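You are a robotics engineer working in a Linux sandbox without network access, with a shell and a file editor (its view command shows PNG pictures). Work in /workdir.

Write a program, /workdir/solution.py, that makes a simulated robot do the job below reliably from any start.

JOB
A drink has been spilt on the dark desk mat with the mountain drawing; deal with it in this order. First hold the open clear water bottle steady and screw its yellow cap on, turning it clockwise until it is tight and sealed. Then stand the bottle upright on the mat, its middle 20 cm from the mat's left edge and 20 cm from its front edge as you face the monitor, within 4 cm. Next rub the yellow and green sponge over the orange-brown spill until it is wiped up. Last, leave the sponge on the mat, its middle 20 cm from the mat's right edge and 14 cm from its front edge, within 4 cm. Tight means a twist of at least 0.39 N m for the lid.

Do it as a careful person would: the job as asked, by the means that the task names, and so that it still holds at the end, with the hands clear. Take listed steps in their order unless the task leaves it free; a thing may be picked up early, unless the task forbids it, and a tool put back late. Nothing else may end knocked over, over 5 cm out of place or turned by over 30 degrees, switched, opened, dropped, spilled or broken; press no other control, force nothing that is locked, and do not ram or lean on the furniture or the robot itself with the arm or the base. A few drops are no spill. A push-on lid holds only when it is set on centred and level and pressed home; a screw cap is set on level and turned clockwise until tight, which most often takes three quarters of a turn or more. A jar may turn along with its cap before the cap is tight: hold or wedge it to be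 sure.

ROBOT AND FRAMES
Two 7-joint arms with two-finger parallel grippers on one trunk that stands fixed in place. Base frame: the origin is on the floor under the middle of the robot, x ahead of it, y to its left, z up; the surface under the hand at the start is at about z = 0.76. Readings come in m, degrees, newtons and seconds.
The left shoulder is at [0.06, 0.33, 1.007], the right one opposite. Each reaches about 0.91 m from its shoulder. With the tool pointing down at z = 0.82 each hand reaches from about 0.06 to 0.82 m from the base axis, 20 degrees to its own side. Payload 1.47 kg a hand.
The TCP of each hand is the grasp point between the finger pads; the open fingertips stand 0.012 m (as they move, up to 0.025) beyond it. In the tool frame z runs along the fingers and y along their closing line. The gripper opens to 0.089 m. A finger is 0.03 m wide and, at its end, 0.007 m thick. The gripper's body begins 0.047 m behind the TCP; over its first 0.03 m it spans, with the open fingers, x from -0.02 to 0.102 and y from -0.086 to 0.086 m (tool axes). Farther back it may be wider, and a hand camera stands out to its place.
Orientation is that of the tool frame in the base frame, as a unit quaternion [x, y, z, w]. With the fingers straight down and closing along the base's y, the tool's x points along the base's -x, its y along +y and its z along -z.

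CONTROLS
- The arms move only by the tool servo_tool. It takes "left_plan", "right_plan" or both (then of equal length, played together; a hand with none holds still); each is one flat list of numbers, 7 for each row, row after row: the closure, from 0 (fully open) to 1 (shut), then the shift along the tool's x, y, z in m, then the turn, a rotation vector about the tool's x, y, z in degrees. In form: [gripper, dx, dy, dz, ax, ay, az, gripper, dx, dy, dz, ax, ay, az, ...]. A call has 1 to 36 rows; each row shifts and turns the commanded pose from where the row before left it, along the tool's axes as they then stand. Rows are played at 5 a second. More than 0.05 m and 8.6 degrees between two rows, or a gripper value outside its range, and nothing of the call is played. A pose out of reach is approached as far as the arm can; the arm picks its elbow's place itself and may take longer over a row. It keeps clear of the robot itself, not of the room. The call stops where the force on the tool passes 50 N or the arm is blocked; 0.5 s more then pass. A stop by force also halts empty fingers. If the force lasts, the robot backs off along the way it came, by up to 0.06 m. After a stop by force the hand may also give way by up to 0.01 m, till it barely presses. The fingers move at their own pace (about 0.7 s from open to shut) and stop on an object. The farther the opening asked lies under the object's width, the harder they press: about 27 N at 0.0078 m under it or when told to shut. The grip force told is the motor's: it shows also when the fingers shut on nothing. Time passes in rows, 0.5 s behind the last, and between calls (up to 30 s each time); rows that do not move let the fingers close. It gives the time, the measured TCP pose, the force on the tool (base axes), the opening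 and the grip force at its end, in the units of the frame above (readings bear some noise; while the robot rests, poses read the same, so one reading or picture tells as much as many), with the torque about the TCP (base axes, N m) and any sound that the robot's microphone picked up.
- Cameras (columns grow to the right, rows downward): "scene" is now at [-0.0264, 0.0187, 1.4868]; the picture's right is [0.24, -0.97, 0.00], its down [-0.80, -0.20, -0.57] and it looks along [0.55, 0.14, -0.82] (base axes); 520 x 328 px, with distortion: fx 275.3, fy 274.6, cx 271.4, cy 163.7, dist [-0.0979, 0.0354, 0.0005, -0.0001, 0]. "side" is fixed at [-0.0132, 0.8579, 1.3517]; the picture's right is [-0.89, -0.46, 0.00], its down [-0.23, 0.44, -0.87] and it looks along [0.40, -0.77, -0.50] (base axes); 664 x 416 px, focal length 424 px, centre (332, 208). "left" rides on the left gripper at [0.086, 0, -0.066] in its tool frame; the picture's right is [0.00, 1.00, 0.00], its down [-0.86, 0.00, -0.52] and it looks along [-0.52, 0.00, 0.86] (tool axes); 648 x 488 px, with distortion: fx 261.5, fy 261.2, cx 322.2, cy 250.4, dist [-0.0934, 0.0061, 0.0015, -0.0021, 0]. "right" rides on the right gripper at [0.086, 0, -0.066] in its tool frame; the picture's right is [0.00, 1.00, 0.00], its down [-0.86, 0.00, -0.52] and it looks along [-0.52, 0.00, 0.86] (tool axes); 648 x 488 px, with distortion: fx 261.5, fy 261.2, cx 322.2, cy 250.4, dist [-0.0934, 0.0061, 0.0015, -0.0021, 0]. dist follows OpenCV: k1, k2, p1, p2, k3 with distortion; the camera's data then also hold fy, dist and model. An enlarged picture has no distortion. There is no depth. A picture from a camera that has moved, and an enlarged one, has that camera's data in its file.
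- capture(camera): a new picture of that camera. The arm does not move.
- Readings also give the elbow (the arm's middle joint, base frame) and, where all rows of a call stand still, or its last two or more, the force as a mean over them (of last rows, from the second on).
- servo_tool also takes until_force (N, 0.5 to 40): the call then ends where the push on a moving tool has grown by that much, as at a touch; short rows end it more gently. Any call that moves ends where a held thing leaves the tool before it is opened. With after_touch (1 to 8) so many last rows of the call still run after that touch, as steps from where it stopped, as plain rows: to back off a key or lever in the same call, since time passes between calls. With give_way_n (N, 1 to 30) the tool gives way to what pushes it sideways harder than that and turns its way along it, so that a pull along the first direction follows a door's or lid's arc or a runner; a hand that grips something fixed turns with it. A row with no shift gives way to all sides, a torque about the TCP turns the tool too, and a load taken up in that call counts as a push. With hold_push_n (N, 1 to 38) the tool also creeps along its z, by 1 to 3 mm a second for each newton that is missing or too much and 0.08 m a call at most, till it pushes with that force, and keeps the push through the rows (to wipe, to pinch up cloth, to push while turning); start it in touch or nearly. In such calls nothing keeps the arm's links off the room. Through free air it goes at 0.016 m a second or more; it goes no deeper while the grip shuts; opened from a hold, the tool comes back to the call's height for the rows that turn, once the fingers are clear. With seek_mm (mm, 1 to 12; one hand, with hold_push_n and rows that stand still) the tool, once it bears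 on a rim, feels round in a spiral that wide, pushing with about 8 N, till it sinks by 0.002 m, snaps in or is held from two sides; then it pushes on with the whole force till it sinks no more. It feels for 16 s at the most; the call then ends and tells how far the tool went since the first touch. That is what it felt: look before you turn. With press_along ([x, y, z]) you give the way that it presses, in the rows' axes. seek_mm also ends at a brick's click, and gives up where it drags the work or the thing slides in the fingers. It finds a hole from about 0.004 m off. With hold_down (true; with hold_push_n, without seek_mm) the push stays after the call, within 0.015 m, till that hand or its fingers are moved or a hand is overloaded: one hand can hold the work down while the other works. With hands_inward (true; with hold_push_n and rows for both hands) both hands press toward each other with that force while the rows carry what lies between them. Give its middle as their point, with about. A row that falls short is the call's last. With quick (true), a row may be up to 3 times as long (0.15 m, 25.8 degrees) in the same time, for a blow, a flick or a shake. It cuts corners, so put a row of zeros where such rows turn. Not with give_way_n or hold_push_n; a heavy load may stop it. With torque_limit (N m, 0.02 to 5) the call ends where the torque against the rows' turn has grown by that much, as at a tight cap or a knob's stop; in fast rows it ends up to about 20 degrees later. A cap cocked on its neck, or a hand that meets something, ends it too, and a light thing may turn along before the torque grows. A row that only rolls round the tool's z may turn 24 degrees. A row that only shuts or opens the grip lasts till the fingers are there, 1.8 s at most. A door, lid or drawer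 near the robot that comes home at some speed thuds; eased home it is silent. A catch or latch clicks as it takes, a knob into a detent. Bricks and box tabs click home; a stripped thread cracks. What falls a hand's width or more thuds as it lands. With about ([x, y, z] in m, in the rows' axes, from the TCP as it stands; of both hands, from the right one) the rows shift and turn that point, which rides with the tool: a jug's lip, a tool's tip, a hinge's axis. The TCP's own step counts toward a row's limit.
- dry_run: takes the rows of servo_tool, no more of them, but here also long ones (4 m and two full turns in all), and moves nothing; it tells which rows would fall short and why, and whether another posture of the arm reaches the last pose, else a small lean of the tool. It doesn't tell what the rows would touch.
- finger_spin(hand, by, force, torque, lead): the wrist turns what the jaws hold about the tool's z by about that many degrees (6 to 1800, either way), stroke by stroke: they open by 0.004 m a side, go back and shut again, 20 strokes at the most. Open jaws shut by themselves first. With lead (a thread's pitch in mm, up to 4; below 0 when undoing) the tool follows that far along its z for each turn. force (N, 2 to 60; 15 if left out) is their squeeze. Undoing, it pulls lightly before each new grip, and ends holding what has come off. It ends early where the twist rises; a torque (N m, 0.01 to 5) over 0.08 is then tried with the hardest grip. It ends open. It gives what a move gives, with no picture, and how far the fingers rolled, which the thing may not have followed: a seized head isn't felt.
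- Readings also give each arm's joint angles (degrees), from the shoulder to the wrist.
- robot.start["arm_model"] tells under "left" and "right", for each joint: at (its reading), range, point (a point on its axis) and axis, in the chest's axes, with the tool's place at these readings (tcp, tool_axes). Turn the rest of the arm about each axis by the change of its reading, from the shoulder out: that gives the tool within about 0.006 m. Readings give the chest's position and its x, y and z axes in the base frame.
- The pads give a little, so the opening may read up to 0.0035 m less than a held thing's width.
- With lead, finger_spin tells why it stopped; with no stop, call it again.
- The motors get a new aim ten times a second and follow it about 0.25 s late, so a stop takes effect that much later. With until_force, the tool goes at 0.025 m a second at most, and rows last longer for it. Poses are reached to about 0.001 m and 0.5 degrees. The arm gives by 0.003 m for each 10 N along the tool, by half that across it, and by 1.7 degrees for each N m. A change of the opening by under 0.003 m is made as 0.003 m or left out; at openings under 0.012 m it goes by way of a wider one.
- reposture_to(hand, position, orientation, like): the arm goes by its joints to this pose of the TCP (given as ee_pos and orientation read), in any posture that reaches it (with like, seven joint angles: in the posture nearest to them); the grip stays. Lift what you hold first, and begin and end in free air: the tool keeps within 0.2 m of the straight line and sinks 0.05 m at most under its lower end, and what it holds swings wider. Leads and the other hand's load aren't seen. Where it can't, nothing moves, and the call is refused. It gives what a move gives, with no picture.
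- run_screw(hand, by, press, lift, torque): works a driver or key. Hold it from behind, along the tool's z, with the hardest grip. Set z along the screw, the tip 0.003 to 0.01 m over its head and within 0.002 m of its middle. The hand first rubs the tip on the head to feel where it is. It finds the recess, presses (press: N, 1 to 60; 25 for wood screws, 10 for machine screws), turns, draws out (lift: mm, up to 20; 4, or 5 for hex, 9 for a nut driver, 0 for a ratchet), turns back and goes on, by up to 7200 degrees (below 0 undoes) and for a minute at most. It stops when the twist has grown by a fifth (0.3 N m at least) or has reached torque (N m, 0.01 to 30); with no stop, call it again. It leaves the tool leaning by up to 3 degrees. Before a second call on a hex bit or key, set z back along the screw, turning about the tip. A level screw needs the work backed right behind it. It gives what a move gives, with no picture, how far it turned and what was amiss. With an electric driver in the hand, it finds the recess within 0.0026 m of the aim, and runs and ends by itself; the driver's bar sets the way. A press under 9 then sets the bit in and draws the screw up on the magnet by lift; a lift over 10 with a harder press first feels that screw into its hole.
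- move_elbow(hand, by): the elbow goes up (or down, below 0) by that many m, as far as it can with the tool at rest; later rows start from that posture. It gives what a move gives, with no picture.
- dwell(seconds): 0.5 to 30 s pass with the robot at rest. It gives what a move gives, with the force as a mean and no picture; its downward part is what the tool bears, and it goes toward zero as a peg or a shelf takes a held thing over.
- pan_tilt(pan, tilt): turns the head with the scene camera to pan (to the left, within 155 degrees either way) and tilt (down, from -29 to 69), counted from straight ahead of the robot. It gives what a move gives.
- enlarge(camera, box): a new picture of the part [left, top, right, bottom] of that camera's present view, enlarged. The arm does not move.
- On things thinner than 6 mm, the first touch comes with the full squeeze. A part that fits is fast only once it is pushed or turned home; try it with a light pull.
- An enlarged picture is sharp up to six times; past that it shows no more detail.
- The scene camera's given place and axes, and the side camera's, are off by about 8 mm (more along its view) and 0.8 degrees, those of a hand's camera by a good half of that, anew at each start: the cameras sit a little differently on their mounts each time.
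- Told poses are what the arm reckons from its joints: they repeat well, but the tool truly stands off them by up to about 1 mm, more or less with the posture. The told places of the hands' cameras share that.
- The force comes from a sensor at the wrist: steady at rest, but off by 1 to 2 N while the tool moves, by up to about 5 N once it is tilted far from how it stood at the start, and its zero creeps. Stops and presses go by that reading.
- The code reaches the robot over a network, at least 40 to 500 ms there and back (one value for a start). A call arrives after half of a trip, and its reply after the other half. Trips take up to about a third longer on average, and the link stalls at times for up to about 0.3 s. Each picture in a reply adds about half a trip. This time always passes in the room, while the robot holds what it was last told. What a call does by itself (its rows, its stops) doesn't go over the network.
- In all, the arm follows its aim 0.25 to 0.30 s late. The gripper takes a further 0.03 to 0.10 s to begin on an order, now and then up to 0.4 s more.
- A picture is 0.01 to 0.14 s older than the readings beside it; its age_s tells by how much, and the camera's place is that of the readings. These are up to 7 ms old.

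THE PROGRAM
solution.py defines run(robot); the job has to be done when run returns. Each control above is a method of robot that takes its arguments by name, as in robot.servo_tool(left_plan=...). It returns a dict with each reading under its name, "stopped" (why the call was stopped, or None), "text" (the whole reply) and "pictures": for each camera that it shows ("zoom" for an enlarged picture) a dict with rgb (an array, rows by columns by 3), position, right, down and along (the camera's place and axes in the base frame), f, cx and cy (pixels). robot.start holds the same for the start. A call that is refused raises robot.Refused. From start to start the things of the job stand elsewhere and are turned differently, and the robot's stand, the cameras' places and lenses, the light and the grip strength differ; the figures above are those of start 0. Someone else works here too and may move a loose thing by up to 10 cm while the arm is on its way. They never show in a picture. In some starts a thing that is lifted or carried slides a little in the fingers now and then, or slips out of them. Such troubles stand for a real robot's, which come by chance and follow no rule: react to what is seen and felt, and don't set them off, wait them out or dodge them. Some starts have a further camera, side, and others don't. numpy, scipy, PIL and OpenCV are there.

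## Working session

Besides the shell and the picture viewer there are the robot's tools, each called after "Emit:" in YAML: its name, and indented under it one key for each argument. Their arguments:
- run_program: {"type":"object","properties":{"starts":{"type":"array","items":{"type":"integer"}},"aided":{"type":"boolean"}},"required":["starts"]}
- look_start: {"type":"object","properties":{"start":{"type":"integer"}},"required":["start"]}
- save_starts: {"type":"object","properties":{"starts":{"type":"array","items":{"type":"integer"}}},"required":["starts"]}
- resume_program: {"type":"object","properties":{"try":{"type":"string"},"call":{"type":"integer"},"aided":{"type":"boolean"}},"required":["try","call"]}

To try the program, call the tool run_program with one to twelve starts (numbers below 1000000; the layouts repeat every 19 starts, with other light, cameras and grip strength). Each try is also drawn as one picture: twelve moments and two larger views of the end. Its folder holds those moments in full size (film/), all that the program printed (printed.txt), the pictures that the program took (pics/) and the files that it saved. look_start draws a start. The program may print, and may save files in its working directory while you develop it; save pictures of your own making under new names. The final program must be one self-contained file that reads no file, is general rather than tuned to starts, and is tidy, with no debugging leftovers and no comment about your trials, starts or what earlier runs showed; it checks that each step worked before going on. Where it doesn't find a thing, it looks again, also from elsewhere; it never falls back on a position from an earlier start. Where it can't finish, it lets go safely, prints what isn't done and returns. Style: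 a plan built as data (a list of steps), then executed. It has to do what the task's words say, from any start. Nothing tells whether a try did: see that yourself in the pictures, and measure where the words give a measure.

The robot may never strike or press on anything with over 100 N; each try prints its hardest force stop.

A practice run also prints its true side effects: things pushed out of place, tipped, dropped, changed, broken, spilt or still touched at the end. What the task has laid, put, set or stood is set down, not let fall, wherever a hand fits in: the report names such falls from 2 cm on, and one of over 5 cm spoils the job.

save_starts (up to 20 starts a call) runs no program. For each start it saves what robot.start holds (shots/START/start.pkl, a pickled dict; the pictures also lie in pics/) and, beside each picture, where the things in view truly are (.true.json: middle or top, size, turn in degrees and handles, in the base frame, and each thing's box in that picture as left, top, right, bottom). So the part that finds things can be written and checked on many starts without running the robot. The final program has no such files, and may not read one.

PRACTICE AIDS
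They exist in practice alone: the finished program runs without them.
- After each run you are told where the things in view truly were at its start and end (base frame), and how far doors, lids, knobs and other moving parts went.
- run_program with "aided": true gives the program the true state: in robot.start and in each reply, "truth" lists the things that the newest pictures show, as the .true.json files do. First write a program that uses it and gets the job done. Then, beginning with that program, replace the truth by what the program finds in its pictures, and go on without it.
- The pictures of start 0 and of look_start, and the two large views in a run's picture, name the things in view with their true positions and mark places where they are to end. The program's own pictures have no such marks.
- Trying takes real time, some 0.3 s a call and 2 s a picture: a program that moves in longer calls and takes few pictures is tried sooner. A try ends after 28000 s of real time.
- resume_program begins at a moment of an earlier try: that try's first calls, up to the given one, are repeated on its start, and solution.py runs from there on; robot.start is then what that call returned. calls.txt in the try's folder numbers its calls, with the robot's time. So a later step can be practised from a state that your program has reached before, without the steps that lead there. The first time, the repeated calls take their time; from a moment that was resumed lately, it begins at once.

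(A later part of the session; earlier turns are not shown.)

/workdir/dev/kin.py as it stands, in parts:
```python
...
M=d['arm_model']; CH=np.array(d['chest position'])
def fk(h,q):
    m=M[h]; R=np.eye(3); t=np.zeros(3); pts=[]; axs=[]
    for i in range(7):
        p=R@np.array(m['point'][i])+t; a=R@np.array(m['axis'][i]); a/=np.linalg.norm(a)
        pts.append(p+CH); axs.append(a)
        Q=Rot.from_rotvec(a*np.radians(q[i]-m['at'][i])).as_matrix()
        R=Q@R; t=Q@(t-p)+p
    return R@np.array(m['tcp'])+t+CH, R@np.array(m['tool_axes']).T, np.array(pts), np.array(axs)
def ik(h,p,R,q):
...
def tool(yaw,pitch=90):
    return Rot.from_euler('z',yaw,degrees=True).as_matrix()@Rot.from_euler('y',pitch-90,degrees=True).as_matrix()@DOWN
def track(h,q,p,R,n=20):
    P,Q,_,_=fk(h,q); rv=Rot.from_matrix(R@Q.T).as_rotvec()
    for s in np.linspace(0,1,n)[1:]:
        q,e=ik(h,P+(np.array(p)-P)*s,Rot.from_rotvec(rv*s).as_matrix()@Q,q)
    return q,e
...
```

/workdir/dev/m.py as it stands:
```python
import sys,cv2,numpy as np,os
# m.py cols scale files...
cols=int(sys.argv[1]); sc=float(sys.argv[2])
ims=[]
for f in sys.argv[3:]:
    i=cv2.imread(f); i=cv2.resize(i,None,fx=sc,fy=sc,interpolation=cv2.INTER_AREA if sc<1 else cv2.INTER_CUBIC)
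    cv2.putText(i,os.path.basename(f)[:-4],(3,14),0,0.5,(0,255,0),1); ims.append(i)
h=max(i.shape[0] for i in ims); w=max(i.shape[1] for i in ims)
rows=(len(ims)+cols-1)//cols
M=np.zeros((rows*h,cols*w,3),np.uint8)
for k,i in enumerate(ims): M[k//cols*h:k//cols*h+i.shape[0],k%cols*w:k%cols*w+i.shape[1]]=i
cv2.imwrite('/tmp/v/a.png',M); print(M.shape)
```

View /tmp/v/a.png

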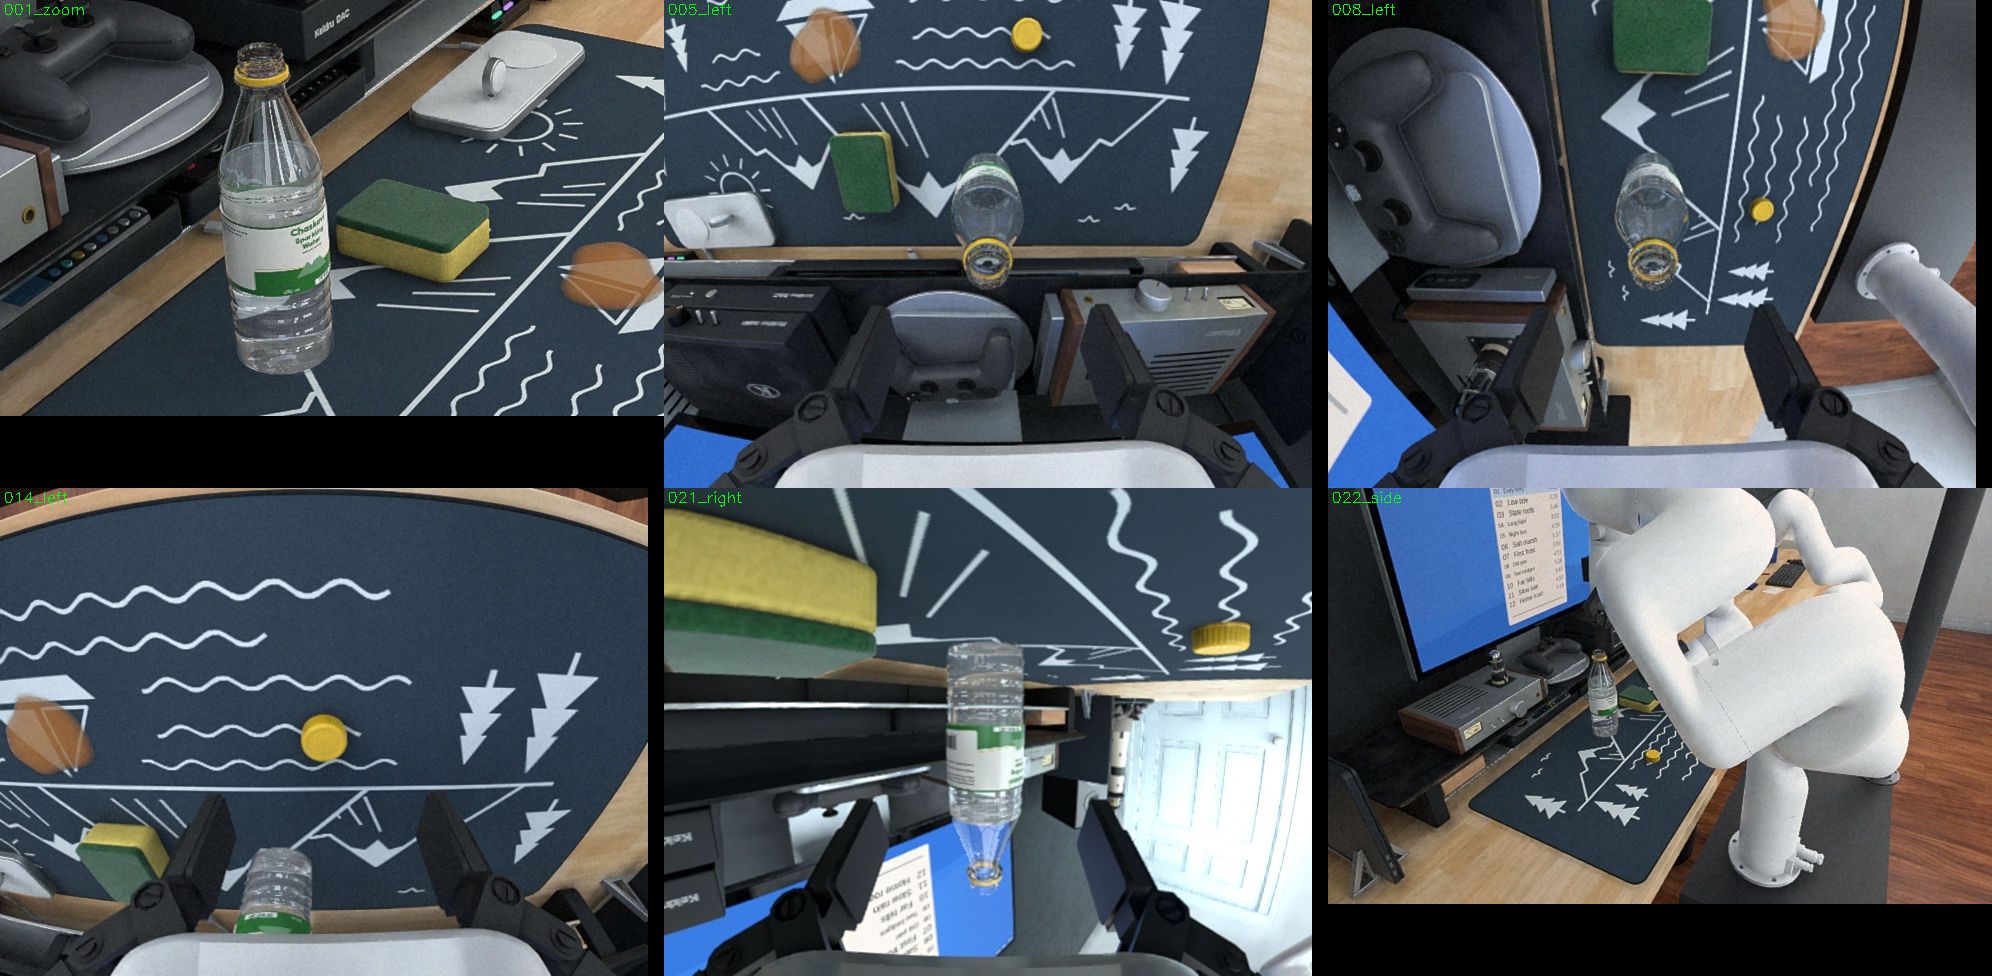

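```bash
cd /workdir/dev; cat > post.py <<'E'
from kin import *
np.set_printoptions(precision=3,suppress=True,linewidth=200)
rng=np.random.default_rng(0)
rg=np.array(M['right']['range'])
for b in [(0.305,0.114),(0.456,0.03),(0.583,0.101),(0.46,0.25)]:
  for off in (0,20,35):
    yaw=np.degrees(np.arctan2(b[1]+0.33,b[0]-0.06))+off
    R=tool(yaw,25); u=np.array([np.cos(np.radians(yaw)),np.sin(np.radians(yaw)),0])
    sol=[]
    for k in range(40):
        q0=np.array([rng.uniform(-30,100),rng.uniform(0,50),rng.uniform(-60,60),120,rng.uniform(-170,170),rng.uniform(-60,60),rng.uniform(-170,170)])
        q,e=ik('right',np.array([*b,0.872])-0.12*u,R,q0)
        if e>1e-4 or q[1]<0: continue
        q2,e=track('right',q,np.array([*b,0.872]),R,4)
        if e>1e-4: continue
        m=min(np.minimum(x-rg[:,0],rg[:,1]-x).min() for x in(q,q2))
        pts=fk('right',q)[2]
        if pts[3][2]<1.15: continue
        sol.append((m,q,q2,pts))
    sol.sort(key=lambda s:-s[0])
    for m,q,q2,pts in sol[:2]: print(b,off,round(m),q.round(0),q2.round(0),pts[3],pts[5])
E
python3 post.py; python3 - <<'E'
import pickle,numpy as np
from scipy.spatial.transform import Rotation as Rot
np.set_printoptions(precision=4,suppress=True,linewidth=200)
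for s in range(8):
    d=pickle.load(open(f'/workdir/shots/{s}/start.pkl','rb'))
    for h in('left','right'):
        p=d['pictures'][h]; R=Rot.from_quat(d[h+'_orientation']).as_matrix()
        print(s,h,R.T@(p['position']-d[h+'_ee_pos']),R.T@p['along'],R.T@p['right'],p['f'],p['cx'],p['cy'],p['dist'])
E
```

```text
(0.305, 0.114) 0 7 [ -62.   52.   98.  170. -168.   40.  -62.] [ -30.   47.   83.  147. -164.   41.  -60.] [ 0.212 -0.504  1.195] [ 0.205 -0.206  1.008]
(0.305, 0.114) 0 6 [ 19.  30.  42. 175.   5. -83. 160.] [ 23.  33.  42. 154.   8. -66. 157.] [ 0.219 -0.236  1.241] [ 0.102 -0.201  0.912]
(0.305, 0.114) 20 20 [-74.  29. 111. 161. 128.  25.   5.] [-50. -16. 104. 147. 138.  49.  35.] [ 0.142 -0.438  1.272] [ 0.251 -0.193  1.045]
(0.305, 0.114) 20 13 [ 158.   32. -114.  168.  128.   68.   41.] [135.  23. -80. 147. 139.  53.  40.] [-0.047 -0.235  1.268] [ 0.206 -0.194  1.028]
(0.305, 0.114) 35 6 [  53.   37.  -38.  144.  -77.  -85. -169.] [  62.   37.  -29.  134.  -64.  -74. -159.] [ 0.211 -0.184  1.218] [ 0.36  -0.257  0.909]
(0.305, 0.114) 35 4 [  39.   31.  -24.  144.  -81.  -76. -171.] [  48.   33.  -15.  135.  -66.  -67. -164.] [ 0.225 -0.226  1.232] [ 0.357 -0.258  0.908]
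(0.456, 0.03) 0 11 [-10.  37.  54. 170.   8. -80. 150.] [ -4.  41.  52. 148.  12. -64. 145.] [ 0.265 -0.324  1.223] [ 0.156 -0.192  0.917]
(0.456, 0.03) 0 11 [  90.   33.  -49.  170.   -7.  -79. -155.] [  84.   37.  -47.  149.  -11.  -63. -150.] [ 0.101 -0.142  1.234] [ 0.202 -0.244  0.914]
(0.456, 0.03) 20 18 [ 133.   28. -107.  163.  130.   65.   41.] [109.  28. -74. 142. 139.  54.  44.] [ 0.013 -0.204  1.273] [ 0.264 -0.23   1.029]
(0.456, 0.03) 20 15 [126.  56. -96. 166. 139.  85.  58.] [119.  57. -83. 146. 146.  72.  65.] [-0.039 -0.104  1.173] [ 0.247 -0.229  1.013]
(0.456, 0.03) 35 31 [-21.   2.  33. 150.  98.  55.  31.] [-10.  16.  41. 135. 111.  38.  29.] [ 0.121 -0.323  1.298] [ 0.348 -0.27   1.035]
(0.456, 0.03) 35 31 [-17.   2.  28. 150.  98.  56.  31.] [ -6.  15.  37. 135. 112.  40.  29.] [ 0.121 -0.322  1.298] [ 0.348 -0.27   1.035]
(0.583, 0.101) 0 30 [  95.   56.  -66.  143.  -18.  -65. -125.] [  81.   60.  -60.  116.  -23.  -52. -119.] [ 0.088 -0.072  1.153] [ 0.343 -0.177  0.937]
(0.583, 0.101) 0 17 [  8.  34.  35. 145.   8. -60. 158.] [ 16.  44.  31. 119.  12. -46. 152.] [ 0.253 -0.271  1.226] [ 0.277 -0.115  0.912]
(0.583, 0.101) 20 42 [ 30.  14.  -2. 132. 131.  39.  28.] [ 36.  30.   0. 108. 133.  29.  33.] [ 0.166 -0.27   1.279] [ 0.392 -0.152  1.037]
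(0.583, 0.101) 20 42 [ 17.  14.  11. 132. 131.  37.  26.] [ 24.  31.  13. 107. 133.  25.  27.] [ 0.174 -0.284  1.278] [ 0.395 -0.153  1.038]
(0.583, 0.101) 35 58 [ -2.  22.  23. 123.  99.  43.  37.] [ 10.  35.  26. 105. 101.  30.  41.] [ 0.216 -0.314  1.26 ] [ 0.454 -0.193  1.031]
(0.583, 0.101) 35 58 [ 10.  21.  11. 123. 101.  47.  38.] [ 19.  33.  14. 105. 105.  35.  43.] [ 0.209 -0.295  1.262] [ 0.453 -0.193  1.03 ]
(0.46, 0.25) 0 35 [  8.  49.  57. 138.  16. -60. 135.] [ 22.  56.  50. 110.  22. -46. 128.] [ 0.29  -0.252  1.179] [ 0.208 -0.021  0.928]
(0.46, 0.25) 0 21 [ 23.  37.  38. 139.  10. -57. 154.] [ 32.  48.  33. 112.  15. -43. 147.] [ 0.242 -0.219  1.215] [ 0.221 -0.038  0.914]
(0.46, 0.25) 20 45 [ 38.  18.   7. 126. 130.  36.  28.] [ 45.  35.   9. 100. 130.  24.  33.] [ 0.166 -0.238  1.27 ] [ 0.346 -0.046  1.037]
(0.46, 0.25) 20 45 [ 36.  18.  10. 126. 130.  35.  27.] [ 43.  35.  12. 100. 130.  23.  31.] [ 0.169 -0.241  1.269] [ 0.347 -0.046  1.038]
(0.46, 0.25) 35 63 [ -6.  34.  49. 118.  90.  28.  38.] [13. 47. 47. 98. 87. 17. 44.] [ 0.256 -0.31   1.23 ] [ 0.415 -0.069  1.03 ]
(0.46, 0.25) 35 63 [ 11.  27.  28. 118.  97.  39.  39.] [24. 40. 30. 98. 96. 26. 45.] [ 0.226 -0.271  1.247] [ 0.414 -0.069  1.03 ]
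0 left [ 0.0862 -0.0017 -0.0671] [-0.5183  0.0013  0.8552] [ 0.0011  1.     -0.0008] 261.5 322.2 250.4 [-0.0934  0.0061  0.0015 -0.0021  0.    ]
0 right [ 0.087   0.0001 -0.0661] [-0.5187  0.0004  0.8549] [ 0.0003  1.     -0.0002] 261.5 322.2 250.4 [-0.0934  0.0061  0.0015 -0.0021  0.    ]
1 left [ 0.0864  0.0017 -0.0666] [-0.5163 -0.0002  0.8564] [-0.0004  1.      0.    ] 261.5 322.2 250.4 [-0.0934  0.0061  0.0015 -0.0021  0.    ]
1 right [ 0.0858  0.     -0.0661] [-0.515   0.0005  0.8571] [ 0.      1.     -0.0006] 261.5 322.2 250.4 [-0.0934  0.0061  0.0015 -0.0021  0.    ]
2 left [ 0.0877  0.0008 -0.0669] [-0.5175 -0.0004  0.8556] [-0.0009  1.      0.    ] 261.5 322.2 250.4 [-0.0934  0.0061  0.0015 -0.0021  0.    ]
2 right [ 0.0861  0.0002 -0.0663] [-0.5171 -0.0007  0.8559] [-0.0013  1.      0.    ] 261.5 322.2 250.4 [-0.0934  0.0061  0.0015 -0.0021  0.    ]
3 left [ 0.085  -0.0004 -0.0672] [-0.5161 -0.001   0.8565] [-0.0003  1.      0.0011] 261.5 322.2 250.4 [-0.0934  0.0061  0.0015 -0.0021  0.    ]
3 right [ 0.0866 -0.0003 -0.0662] [-0.5166 -0.0021  0.8563] [-0.002   1.      0.0012] 261.5 322.2 250.4 [-0.0934  0.0061  0.0015 -0.0021  0.    ]
4 left [ 0.0875 -0.0014 -0.067 ] [-0.518  -0.0003  0.8554] [-0.0008  1.      0.    ] 261.5 322.2 250.4 [-0.0934  0.0061  0.0015 -0.0021  0.    ]
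4 right [ 0.087   0.0006 -0.0666] [-0.5178 -0.0003  0.8555] [0.0007 1.     0.0006] 261.5 322.2 250.4 [-0.0934  0.0061  0.0015 -0.0021  0.    ]
5 left [ 0.0853 -0.0018 -0.0674] [-0.5173  0.0004  0.8557] [ 0.0001  1.     -0.0004] 261.5 322.2 250.4 [-0.0934  0.0061  0.0015 -0.0021  0.    ]
5 right [ 0.0875 -0.0002 -0.0662] [-0.5176 -0.0005  0.8556] [-0.001  1.     0.   ] 261.5 322.2 250.4 [-0.0934  0.0061  0.0015 -0.0021  0.    ]
6 left [ 0.0847  0.0011 -0.067 ] [-0.5182  0.0006  0.8553] [0.0012 1.     0.0001] 261.5 322.2 250.4 [-0.0934  0.0061  0.0015 -0.0021  0.    ]
6 right [ 0.0859 -0.0005 -0.0665] [-0.5181  0.0015  0.8553] [ 0.001  1.    -0.001] 261.5 322.2 250.4 [-0.0934  0.0061  0.0015 -0.0021  0.    ]
7 left [ 0.0882 -0.001  -0.067 ] [-0.5178  0.001   0.8555] [ 0.0003  1.     -0.0011] 261.5 322.2 250.4 [-0.0934  0.0061  0.0015 -0.0021  0.    ]
7 right [ 0.0868  0.0006 -0.0663] [-0.5182  0.0004  0.8553] [-0.0001  1.     -0.0006] 261.5 322.2 250.4 [-0.0934  0.0061  0.0015 -0.0021  0.    ]
```

```bash
cd /workdir; cat runs/002_start0/pics/0{03,05,08,10,14}_left.json | sed 's/"f".*"age_s"//;s/}/}\n/g' | cut -c1-170; for i in 03 05 08 10 14; do cut -c1-150 runs/002_start0/pics/0${i}_left.json; done
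cat > dev/head.py <<'E'
import numpy as np, pickle, cv2
from scipy.spatial.transform import Rotation as Rot
np.set_printoptions(precision=4,suppress=True,linewidth=200)
DOWN=np.diag([-1.,1,-1])
def tool(yaw,pitch=90):
    return Rot.from_euler('z',yaw,degrees=True).as_matrix()@Rot.from_euler('y',pitch-90,degrees=True).as_matrix()@DOWN
class B:
    def __init__(s,robot): s.robot=robot; s.r=robot.start; s.g={'left':0,'right':0}
    def pose(s,h): return np.array(s.r[h+'_ee_pos']),Rot.from_quat(s.r[h+'_orientation']).as_matrix()
    def T(s,r=None): return {t['name']:t for t in (r or s.r).get('truth',[])}
    def show(s,tag,h):
        r=s.r; T=s.T()
        extra=[k+('' if r[k] is None else ': '+str(r[k])) for k in r if not k.startswith(('left','right','chest','head')) and k not in('text','stopped','clock','truth','pictures')]
        print(tag,h,r[h+'_ee_pos'],'F',r[h+'_ft_force'],'T',r[h+'_torque'],'w',r[h+'_grip_width'],r[h+'_gripper_force'],'j7',r[h+'_joint angles'][6],r['stopped'],r['clock'],extra)
        print('      ',[(n,T[n]['centre'],T[n].get('yaw'),T[n].get('tilt')) for n in s.watch if n in T])
    watch=('lid','water bottle')
    def rows(s,h,rows,tag='rows',**kw):
        s.r=s.robot.servo_tool(**{h+'_plan':[float(x) for x in rows]},**kw); s.show(tag,h)
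    def move(s,h,p,R=None,g=None,step=0.03,tag='move',hold=0,**kw):
        if g is not None: s.g[h]=g
        P,Q=s.pose(h)
        if R is None: R=Q
        rv=Rot.from_matrix(Q.T@R).as_rotvec(degrees=True); d=np.array(p)-P
        k=int(max(1,np.ceil(np.linalg.norm(d)/step),np.ceil(np.linalg.norm(rv)/8)))
        rows=[]
        for i in range(k):
            Qi=Q@Rot.from_rotvec(rv*i/k,degrees=True).as_matrix()
            rows+=[s.g[h],*(Qi.T@d/k),*(rv/k)]
        rows+=[s.g[h],0,0,0,0,0,0]*hold
        s.rows(h,rows,tag,**kw)
    def grip(s,h,g):
        s.g[h]=g; s.rows(h,[g,0,0,0,0,0,0]*2,'grip')
E
cat dev/head.py > solution.py; cat >> solution.py <<'E'
def run(robot):
    a=B(robot); T=a.T()
    b=np.array(T['water bottle']['centre']); c=np.array(T['lid']['centre'])
    a.move('left',[c[0],c[1]+0.08,1.12],tool(0),g=0.4)
    a.move('right',[0.35,-0.2,1.12],tool(0))
    yaw=np.degrees(np.arctan2(b[1]+0.33,b[0]-0.06))+25; u=np.array([np.cos(np.radians(yaw)),np.sin(np.radians(yaw)),0])
    R=tool(yaw,25)
    a.r=robot.reposture_to(hand='right',position=[0.42,-0.05,1.1],orientation=Rot.from_matrix(R).as_quat().tolist(),like=[10,0,10,130,110,40,30]); print(a.r['text'])
    g=np.array([b[0],b[1],0.872])
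    a.move('right',g-0.11*u+[0,0,0.1],R); print(a.r['right_joint angles'])
    a.move('right',g-0.11*u,R); print(a.r['right_joint angles'])
    a.move('right',g-0.003*u,R,step=0.01,until_force=3); print(a.r['right_joint angles'])
    a.grip('right',0.2)
    a.grip('right',0.27)
    a.grip('right',0.33)
    a.grip('right',1)
    robot.capture(camera='right'); robot.capture(camera='scene')
    a.move('left',[c[0],c[1],1.0],tool(0),g=0.45)
    a.move('left',[c[0],c[1],0.82],tool(0),hold=2)
    a.move('left',[c[0],c[1],0.81],tool(0),hold=2)
    a.move('left',[c[0],c[1],0.77],tool(0),step=0.002,until_force=3)
    p,_=a.pose('left')
    a.move('left',p+[0,0,0.004],tool(0),hold=2)
    a.grip('left',1)
    robot.capture(camera='left')
    a.move('left',[c[0],c[1],1.02],tool(0))
    robot.capture(camera='left')
    a.rows('left',[1,0,0,0,0,0,-18]*15)
    a.move('left',[b[0],b[1],1.02],tool(270),hold=2)
    a.move('left',[b[0],b[1],1.01],tool(270),hold=2)
    robot.capture(camera='left')
    robot.enlarge(camera='side',box=[230,130,320,200])
    robot.capture(camera='scene')
    a.move('left',[b[0],b[1],0.975],tool(270),step=0.0015,until_force=3)
    a.rows('left',[1,0,0,0,0,0,0]*3,hold_push_n=4)
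    robot.capture(camera='left')
    robot.enlarge(camera='side',box=[230,130,320,200])
    robot.capture(camera='scene')
    for i in range(9):
        a.rows('left',[1,0,0,0,0,0,10]*3,'turn',hold_push_n=4,torque_limit=0.3)
        if a.r['stopped']: break
    robot.capture(camera='left')
    robot.enlarge(camera='side',box=[230,130,320,200])
    robot.capture(camera='scene')
    a.rows('left',[1,0,0,0,0,0,0]*3)
E
```

```text
{"position": [0.264, 0.1983, 1.1168], "right": [-0.0013, 1.0, 0.0009], "down": [0.8554, 0.0007, 0.5178], "along": [0.5178, 0.0015, -0.8554], : 0.026}
{"position": [0.264, 0.1983, 1.1168], "right": [-0.0013, 1.0, 0.0009], "down": [0.8554, 0.0007, 0.5178], "along": [0.5178, 0.0015, -0.8554], "f": 261.
{"position": [0.4171, 0.155, 1.0973], "right": [0.0006, 1.0, -0.0021], "down": [0.8534, 0.0006, 0.5212], "along": [0.5213, -0.0021, -0.8534], "f": 261
{"position": [0.5047, 0.0669, 1.0967], "right": [-1.0, -0.0045, -0.0021], "down": [-0.005, 0.8543, 0.5198], "along": [-0.0005, 0.5198, -0.8543], "f": 
{"position": [0.591, 0.1529, 1.0967], "right": [-0.0219, -0.9997, -0.0031], "down": [-0.8547, 0.0171, 0.5189], "along": [-0.5187, 0.0141, -0.8549], "f
{"position": [0.2631, 0.1982, 0.917], "right": [0.0007, 1.0, 0.0025], "down": [0.855, -0.0019, 0.5186], "along": [0.5186, 0.0018, -0.855], "f": 261.5,
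```

Emit:
run_program:
  starts: [1]
  aided: true

```text
start 1: the program ran to its end; ended at 61 s after 45 calls; force stops 0; side effects: water bottle is still touched; water bottle/cap is still touched; sponge was laid on the spill, not wiped over it; picture: runs/003_start1/film.png
truly, at the start (base frame, m): water bottle middle [0.508, 0.071, 0.87], turned 53.0 degrees; desk mat top [0.37, -0.04, 0.763], turned -90.0 degrees; sponge middle [0.348, -0.234, 0.779]; headphone level knob middle [0.584, -0.266, 0.942], turned to 0.0 degrees (shut 0.0, open 270.0); monitor screen middle [0.689, 0.03, 1.184], turned to -0.0 degrees (shut 0.0, open 14.0); headphone amplifier middle [0.67, -0.237, 0.94], turned -90.0 degrees; desk mat middle [0.41, -0.055, 0.762], turned -90.0 degrees; amplifier volume knob middle [0.591, 0.232, 0.902], turned to 0.0 degrees (shut 0.0, open 270.0); amplifier valve middle [0.67, 0.196, 0.966], turned -90.0 degrees; audio converter middle [0.671, -0.233, 0.897], turned -90.0 degrees; watch puck middle [0.545, -0.326, 0.793], turned to 0.0 degrees (shut 0.0, open 88.0); remote control middle [0.628, -0.104, 0.826], turned -90.0 degrees; organiser tray middle [0.646, -0.096, 0.825], turned -90.0 degrees; lid middle [0.35, 0.1, 0.77], turned -90.0 degrees
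truly, at the end (base frame, m): water bottle middle [0.508, 0.071, 0.87], turned 53.0 degrees; desk mat top [0.37, -0.04, 0.763], turned -90.0 degrees; sponge middle [0.348, -0.234, 0.779]; lid middle [0.508, 0.07, 0.973], turned -76.0 degrees; remote control middle [0.628, 0.144, 0.826], turned -90.0 degrees; organiser tray middle [0.647, 0.144, 0.825], turned -90.0 degrees; amplifier volume knob middle [0.591, 0.232, 0.902], turned to 0.0 degrees (shut 0.0, open 270.0); portable drive middle [0.682, 0.128, 0.895], turned -90.0 degrees; desk mat middle [0.41, -0.055, 0.762], turned -90.0 degrees; amplifier valve middle [0.67, 0.196, 0.966], turned -90.0 degrees; monitor middle [0.708, 0.008, 0.879], turned -91.0 degrees; game controller middle [0.695, 0.008, 0.918], turned -84.0 degrees; remote control middle [0.628, -0.104, 0.826], turned -90.0 degrees; organiser tray middle [0.646, -0.096, 0.825], turned -90.0 degrees; amplifier gain switch middle [0.593, 0.278, 0.899], turned to -0.0 degrees (shut 0.0, open 34.0); monitor turntable middle [0.747, 0.022, 1.011], turned to 0.0 degrees (shut 0.0, open 6.0)
truly, parts that move: headphone level knob turns from 0 (shut) to 270 (open) degrees: 0 at the start, 0 to 0 on the way, 0 at the end; monitor screen turns from 0 (shut) to 14 (open) degrees: -0 at the start, -0 to -0 on the way, -0 at the end; amplifier volume knob turns from 0 (shut) to 270 (open) degrees: 0 at the start, 0 to 0 on the way, 0 at the end; watch puck turns from 0 (shut) to 88 (open) degrees: 0 at the start, 0 to 0 on the way, 0 at the end; monitor turntable turns from 0 (shut) to 6 (open) degrees: 0 at the start, 0 to 0 on the way, 0 at the end; grey controller pairing button slides from 0 (shut) to 2 (open) mm: -0 at the start, -0 to -0 on the way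, -0 at the end; amplifier gain switch turns from 0 (shut) to 34 (open) degrees: -0 at the start, -0 to -0 on the way, -0 at the end
01, 0.9957] F [-1.0, 0.3, 4.7] T [0.07, 0.25, 0.01] w 0.0315 28.3 j7 122.3 None 47.3 []
       [('lid', [0.507, 0.07, 0.976], -180.0, 1), ('water bottle', [0.508, 0.071, 0.87], 53.0, 0)]
turn left [0.5075, 0.0705, 0.9953] F [-1.1, 0.6, 3.9] T [0.08, 0.32, 0.01] w 0.0315 28.2 j7 92.6 None 49.1 []
       [('lid', [0.507, 0.071, 0.976], 150.0, 1), ('water bottle', [0.508, 0.071, 0.87], 53.0, 0)]
turn left [0.5079, 0.071, 0.9946] F [-1.4, 0.3, 4.0] T [0.38, 0.24, 0.02] w 0.0315 27.7 j7 63.0 None 50.3 []
       [('lid', [0.508, 0.071, 0.976], 120.0, 1), ('water bottle', [0.508, 0.071, 0.87], 53.0, 0)]
turn left [0.5081, 0.0704, 0.9944] F [-2.0, 1.0, 3.6] T [0.42, 0.0, -0.01] w 0.0315 27.6 j7 33.8 None 51.5 []
       [('lid', [0.508, 0.071, 0.975], 91.0, 0), ('water bottle', [0.508, 0.071, 0.87], 53.0, 0)]
turn left [0.5079, 0.0707, 0.9941] F [-1.3, 0.7, 3.3] T [0.29, -0.14, 0.0] w 0.0315 28.1 j7 4.1 None 52.8 []
       [('lid', [0.508, 0.071, 0.975], 61.0, 0), ('water bottle', [0.508, 0.071, 0.87], 53.0, 0)]
turn left [0.5081, 0.0707, 0.9938] F [-0.8, 0.0, 2.6] T [0.29, -0.38, 0.02] w 0.0315 27.6 j7 -26.2 None 54.0 []
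       [('lid', [0.508, 0.071, 0.975], 31.0, 0), ('water bottle', [0.508, 0.071, 0.87], 53.0, 0)]
turn left [0.5086, 0.0701, 0.9935] F [-1.2, 0.3, 3.1] T [-0.08, -0.41, 0.03] w 0.0315 27.7 j7 -55.9 None 55.3 []
       [('lid', [0.509, 0.07, 0.974], 1.0, 1), ('water bottle', [0.508, 0.07, 0.87], 53.0, 0)]
turn left [0.5085, 0.0702, 0.9931] F [-0.7, -0.1, 3.2] T [-0.19, -0.44, 0.02] w 0.0315 27.3 j7 -86.0 None 56.5 []
       [('lid', [0.509, 0.07, 0.974], -29.0, 1), ('water bottle', [0.508, 0.07, 0.87], 53.0, 0)]
turn left [0.5081, 0.0701, 0.9927] F [-1.1, -0.1, 3.6] T [-0.37, -0.18, 0.03] w 0.0315 27.7 j7 -116.0 None 57.7 []
       [('lid', [0.508, 0.07, 0.974], -59.0, 1), ('water bottle', [0.508, 0.07, 0.87], 53.0, 0)]
turn left [0.5077, 0.0703, 0.9924] F [-1.5, 1.6, 0.7] T [0.14, -0.01, -0.47] w 0.0315 27.7 j7 -132.6 stopped in row 3 (left hand): the torque grew by the amount asked; the commanded pose is now the measured one 59.0 ['stopped in row 3 (left hand): the torque grew by the amount asked; the commanded pose is now the measured one']
       [('lid', [0.508, 0.07, 0.973], -76.0, 0), ('water bottle', [0.508, 0.071, 0.87], 53.0, 0)]
rows left [0.5079, 0.0704, 0.9924] F [-0.8, 1.2, -0.5] T [0.18, 0.04, -0.47] w 0.0315 27.9 j7 -132.6 None 60.7 []
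       [('lid', [0.508, 0.07, 0.973], -76.0, 0), ('water bottle', [0.508, 0.071, 0.87], 53.0, 0)]
```

```bash
cd /workdir; grep -v "^left_\|^chest\|^head" runs/003_start1/printed.txt | head -75 | cut -c1-260 | sed "s/water bottle/B/"; P=runs/003_start1/pics; ls $P | grep png | tr '\n' ' '
```

```text
move left [0.3504, 0.1802, 1.1196] F [-0.2, 0.1, 0.2] T [0.0, -0.03, 0.0] w 0.0528 0.0 j7 -140.5 None 1.4 []
       [('lid', [0.35, 0.1, 0.77], -90.0, 0), ('B', [0.508, 0.071, 0.87], 53.0, 0)]
move right [0.35, -0.1996, 1.1195] F [0.0, 0.0, 0.3] T [-0.01, -0.02, 0.01] w 0.0889 0.0 j7 -137.3 None 2.3 []
       [('lid', [0.35, 0.1, 0.77], -90.0, 0), ('B', [0.508, 0.071, 0.87], 53.0, 0)]
clock: 7.4
right_ee_pos: [0.4201, -0.0502, 1.0997]
right_orientation: [-0.464, 0.703, 0.296, 0.449]
right_ft_force: [-0.3, -0.3, 0.1]
right_torque: [-0.04, -0.02, 0.01]
right_grip_width: 0.0889
right_gripper_force: 0.1
right_joint angles: [6.9, -34.0, 15.7, 146.4, 86.5, 46.0, 81.2]
right_elbow: [-0.0629, -0.3301, 1.278]
move right [0.4648, -0.0298, 0.9723] F [-0.3, -0.5, 0.0] T [-0.01, -0.04, 0.01] w 0.0889 0.0 j7 49.9 None 9.0 []
       [('lid', [0.35, 0.1, 0.77], -90.0, 0), ('B', [0.508, 0.071, 0.87], 53.0, 0)]
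[7.0, -9.8, 18.7, 143.8, 107.8, 40.9, 49.9]
move right [0.4641, -0.0313, 0.8716] F [-0.5, -0.6, 0.3] T [-0.06, -0.01, 0.01] w 0.0889 0.1 j7 27.8 None 10.5 []
       [('lid', [0.35, 0.1, 0.77], -90.0, 0), ('B', [0.508, 0.071, 0.87], 53.0, 0)]
[6.5, 6.2, 18.3, 143.5, 120.9, 43.3, 27.8]
move right [0.5061, 0.069, 0.8721] F [-0.2, -0.1, -0.1] T [-0.03, -0.02, 0.01] w 0.0889 0.1 j7 26.2 None 15.4 []
       [('lid', [0.35, 0.1, 0.77], -90.0, 0), ('B', [0.508, 0.071, 0.87], 53.0, 0)]
[14.5, 20.3, 21.8, 124.2, 127.3, 31.9, 26.2]
grip right [0.5069, 0.0686, 0.8719] F [-0.1, -0.3, 0.0] T [-0.02, -0.02, 0.04] w 0.0707 0.0 j7 26.3 None 16.6 []
       [('lid', [0.35, 0.1, 0.77], -90.0, 0), ('B', [0.508, 0.071, 0.87], 53.0, 0)]
grip right [0.5069, 0.0686, 0.8719] F [-0.3, -0.1, 0.0] T [-0.04, -0.03, 0.0] w 0.065 0.1 j7 26.3 None 17.9 []
       [('lid', [0.35, 0.1, 0.77], -90.0, 0), ('B', [0.508, 0.071, 0.87], 53.0, 0)]
grip right [0.5069, 0.0686, 0.872] F [-0.3, -0.2, 0.1] T [-0.01, -0.03, 0.03] w 0.0608 5.5 j7 26.3 None 19.6 []
       [('lid', [0.35, 0.1, 0.77], -90.0, 0), ('B', [0.508, 0.071, 0.87], 53.0, 0)]
grip right [0.5068, 0.0684, 0.8722] F [-0.1, -0.7, 0.0] T [0.03, -0.02, 0.03] w 0.0593 27.8 j7 26.0 None 20.9 []
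       [('lid', [0.35, 0.1, 0.77], -90.0, 0), ('B', [0.508, 0.071, 0.87], 53.0, 0)]
move left [0.3492, 0.0999, 1.0004] F [-0.4, 0.0, 0.2] T [-0.01, -0.06, -0.01] w 0.0486 0.1 j7 -134.5 None 22.8 []
       [('lid', [0.35, 0.1, 0.77], -90.0, 0), ('B', [0.508, 0.071, 0.87], 53.0, 0)]
move left [0.3502, 0.099, 0.8193] F [-0.6, -0.2, 0.1] T [0.03, -0.09, -0.01] w 0.0486 0.1 j7 -139.9 None 25.3 []
       [('lid', [0.35, 0.1, 0.77], -90.0, 0), ('B', [0.508, 0.071, 0.87], 53.0, 0)]
move left [0.3501, 0.1004, 0.8102] F [-0.3, 0.0, -0.1] T [-0.01, -0.06, 0.0] w 0.0486 0.2 j7 -140.7 None 26.5 []
       [('lid', [0.35, 0.1, 0.77], -90.0, 0), ('B', [0.508, 0.071, 0.87], 53.0, 0)]
move left [0.3501, 0.0993, 0.7862] F [-0.3, 0.0, 0.3] T [0.01, -0.06, 0.0] w 0.0486 0.1 j7 -142.8 stopped in row 15 (left hand): the force on the tool changed by as much as was asked; the commanded pose now lies on the row's line, as far along as the tool got 
       [('lid', [0.35, 0.1, 0.77], -90.0, 0), ('B', [0.508, 0.071, 0.87], 53.0, 0)]
move left [0.3502, 0.0994, 0.7902] F [-0.2, 0.3, -0.2] T [-0.06, -0.04, -0.01] w 0.0486 0.1 j7 -142.7 None 31.4 []
       [('lid', [0.35, 0.1, 0.77], -90.0, 0), ('B', [0.508, 0.071, 0.87], 53.0, 0)]
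grip left [0.3502, 0.0994, 0.7901] F [0.0, 0.1, 0.2] T [-0.02, -0.01, -0.01] w 0.0315 27.7 j7 -142.7 None 32.8 []
       [('lid', [0.35, 0.099, 0.771], -90.0, 1), ('B', [0.508, 0.071, 0.87], 53.0, 0)]
move left [0.3485, 0.0997, 1.0193] F [-0.4, 0.3, -0.3] T [-0.04, -0.05, -0.01] w 0.0315 28.1 j7 -135.2 None 35.2 []
       [('lid', [0.348, 0.1, 1.0], -90.0, 1), ('B', [0.508, 0.071, 0.87], 53.0, 0)]
rows left [0.349, 0.0997, 1.0194] F [-0.2, -0.2, -0.3] T [0.03, -0.04, 0.0] w 0.0315 27.8 j7 121.4 None 39.0 []
       [('lid', [0.349, 0.1, 1.0], 180.0, 1), ('B', [0.508, 0.071, 0.87], 53.0, 0)]
move left [0.5084, 0.0725, 1.0206] F [-0.1, 0.1, -0.5] T [-0.02, -0.01, -0.01] w 0.0315 27.7 j7 121.9 None 41.2 []
       [('lid', [0.508, 0.073, 1.002], -180.0, 1), ('B', [0.508, 0.071, 0.87], 53.0, 0)]
move left [0.5078, 0.0703, 1.0104] F [-0.2, 0.0, 0.0] T [0.01, -0.04, 0.0] w 0.0315 28.2 j7 122.2 None 42.5 []
       [('lid', [0.508, 0.071, 0.991], -180.0, 1), ('B', [0.508, 0.071, 0.87], 53.0, 0)]
move left [0.5073, 0.0703, 0.9957] F [-0.8, 0.3, 0.9] T [0.01, 0.2, -0.02] w 0.0315 28.6 j7 122.2 stopped in row 13 (left hand): the force on the tool changed by as much as was asked; the commanded pose now lies on the row's line, as far along as the tool got 
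       [('lid', [0.507, 0.071, 0.976], -180.0, 1), ('B', [0.508, 0.071, 0.87], 53.0, 0)]
rows left [0.5074, 0.0701, 0.9957] F [-1.0, 0.3, 4.7] T [0.07, 0.25, 0.01] w 0.0315 28.3 j7 122.3 None 47.3 []
       [('lid', [0.507, 0.07, 0.976], -180.0, 1), ('B', [0.508, 0.071, 0.87], 53.0, 0)]
turn left [0.5075, 0.0705, 0.9953] F [-1.1, 0.6, 3.9] T [0.08, 0.32, 0.01] w 0.0315 28.2 j7 92.6 None 49.1 []
       [('lid', [0.507, 0.071, 0.976], 150.0, 1), ('B', [0.508, 0.071, 0.87], 53.0, 0)]
turn left [0.5079, 0.071, 0.9946] F [-1.4, 0.3, 4.0] T [0.38, 0.24, 0.02] w 0.0315 27.7 j7 63.0 None 50.3 []
       [('lid', [0.508, 0.071, 0.976], 120.0, 1), ('B', [0.508, 0.071, 0.87], 53.0, 0)]
turn left [0.5081, 0.0704, 0.9944] F [-2.0, 1.0, 3.6] T [0.42, 0.0, -0.01] w 0.0315 27.6 j7 33.8 None 51.5 []
       [('lid', [0.508, 0.071, 0.975], 91.0, 0), ('B', [0.508, 0.071, 0.87], 53.0, 0)]
turn left [0.5079, 0.0707, 0.9941] F [-1.3, 0.7, 3.3] T [0.29, -0.14, 0.0] w 0.0315 28.1 j7 4.1 None 52.8 []
       [('lid', [0.508, 0.071, 0.975], 61.0, 0), ('B', [0.508, 0.071, 0.87], 53.0, 0)]
turn left [0.5081, 0.0707, 0.9938] F [-0.8, 0.0, 2.6] T [0.29, -0.38, 0.02] w 0.0315 27.6 j7 -26.2 None 54.0 []
       [('lid', [0.508, 0.071, 0.975], 31.0, 0), ('B', [0.508, 0.071, 0.87], 53.0, 0)]
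turn left [0.5086, 0.0701, 0.9935] F [-1.2, 0.3, 3.1] T [-0.08, -0.41, 0.03] w 0.0315 27.7 j7 -55.9 None 55.3 []
       [('lid', [0.509, 0.07, 0.974], 1.0, 1), ('B', [0.508, 0.07, 0.87], 53.0, 0)]
turn left [0.5085, 0.0702, 0.9931] F [-0.7, -0.1, 3.2] T [-0.19, -0.44, 0.02] w 0.0315 27.3 j7 -86.0 None 56.5 []
       [('lid', [0.509, 0.07, 0.974], -29.0, 1), ('B', [0.508, 0.07, 0.87], 53.0, 0)]
turn left [0.5081, 0.0701, 0.9927] F [-1.1, -0.1, 3.6] T [-0.37, -0.18, 0.03] w 0.0315 27.7 j7 -116.0 None 57.7 []
       [('lid', [0.508, 0.07, 0.974], -59.0, 1), ('B', [0.508, 0.07, 0.87], 53.0, 0)]
turn left [0.5077, 0.0703, 0.9924] F [-1.5, 1.6, 0.7] T [0.14, -0.01, -0.47] w 0.0315 27.7 j7 -132.6 stopped in row 3 (left hand): the torque grew by the amount asked; the commanded pose is now the measured one 59.0 ['stopped in row 3 (left hand): the torque g
       [('lid', [0.508, 0.07, 0.973], -76.0, 0), ('B', [0.508, 0.071, 0.87], 53.0, 0)]
rows left [0.5079, 0.0704, 0.9924] F [-0.8, 1.2, -0.5] T [0.18, 0.04, -0.47] w 0.0315 27.9 j7 -132.6 None 60.7 []
       [('lid', [0.508, 0.07, 0.973], -76.0, 0), ('B', [0.508, 0.071, 0.87], 53.0, 0)]
000_left.png 000_right.png 000_scene.png 000_side.png 014_right.png 015_scene.png 024_left.png 026_left.png 031_left.png 032_zoom.png 033_scene.png 036_left.png 037_zoom.png 038_scene.png 050_left.png 051_zoom.png 052_scene.png 
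```

```bash
cd /workdir; P=runs/003_start1/pics; python3 dev/m.py 3 0.9 $P/014_right.png $P/024_left.png $P/031_left.png $P/036_left.png $P/050_left.png $P/052_scene.png
```

```text
(878, 1749, 3)
```

View /tmp/v/a.png

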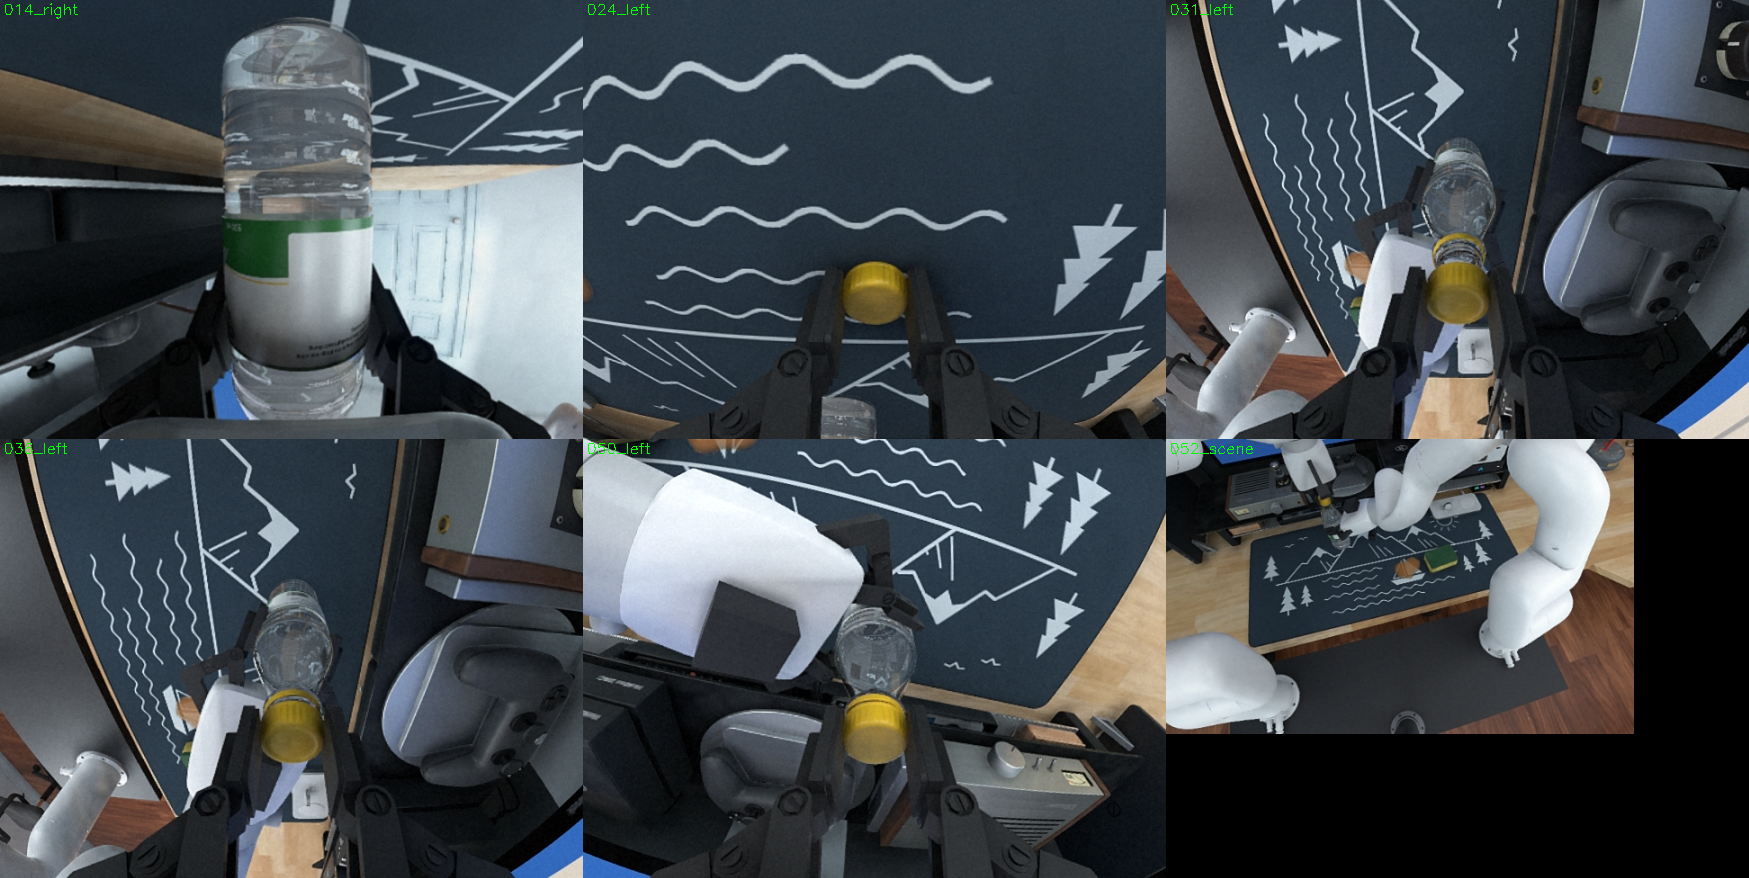

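```bash
cd /workdir; cat dev/head.py > solution.py; cat >> solution.py <<'E'
def run(robot):
    a=B(robot); a.g={'left':1,'right':1}
    for i in range(3):
        a.rows('left',[1,0,0,0,0,0,0.5]*2+[1,0,0,0,0,0,0]*2,'nudge')
    a.grip('left',0.45)
    p,R=a.pose('left')
    a.move('left',p+[0,0,0.06])
    a.move('left',[0.33,0.33,1.2],tool(0))
    p,R=a.pose('right')
    a.move('right',p+[0,0,0.008],step=0.002,hold=2)
    b=np.array([0.411,0.194])
    yaw=np.degrees(np.arctan2(b[1]+0.33,b[0]-0.06))+25; u=np.array([np.cos(np.radians(yaw)),np.sin(np.radians(yaw)),0])
    R=tool(yaw,25)
    a.move('right',[*b,p[2]+0.008],R,step=0.015,hold=2)
    a.move('right',[*b,p[2]-0.005],R,step=0.0015,until_force=3)
    a.rows('right',[1,0,0,0,0,0,0]*2)
    a.grip('right',0.3)
    a.grip('right',0)
    p,R=a.pose('right')
    a.move('right',p-0.11*u,step=0.02)
    robot.capture(camera='right')
    a.move('right',[0.42,-0.12,1.1])
    print(a.r['right_joint angles'])
    a.watch=('sponge',)
    sp=np.array([0.348,-0.234]); syaw=np.degrees(np.arctan2(-0.089,0.011))
    a.r=robot.reposture_to(hand='right',position=[0.36,-0.2,1.05],orientation=Rot.from_matrix(tool(-60)).as_quat().tolist(),like=[25,-20,0,115,0,90,-90]); print(a.r['right_joint angles'])
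    robot.capture(camera='right')
    R=tool(syaw)
    a.move('right',[*sp,0.88],R)
    robot.capture(camera='right')
    a.move('right',[*sp,0.796],R,step=0.01)
    for g in (0.3,0.35,0.4,0.45,0.5,0.6): a.grip('right',g)
    robot.capture(camera='right')
    a.move('right',[*sp,0.815],R,step=0.01,hold=2)
    c=np.array([0.35,-0.115])
    a.move('right',[c[0],c[1]-0.05,0.815],tool(-90),hold=2)
    a.move('right',[c[0],c[1]-0.05,0.785],tool(-90),step=0.002,until_force=3)
    a.rows('right',[0.6,0,0,0,0,0,0]*4,hold_push_n=6)
    robot.capture(camera='right')
    for k in range(2):
        a.rows('right',([0.6,0.0125,0,0,0,0,0]*8+[0.6,-0.0125,0,0,0,0,0]*8),hold_push_n=6)
        p,R=a.pose('right')
        a.move('right',p+[0,-0.04,0.03]); robot.capture(camera='right')
        a.move('right',p,step=0.01)
    a.move('right',p+[0,-0.04,0.03]); robot.capture(camera='scene')
E
```

```text
(no output)
```

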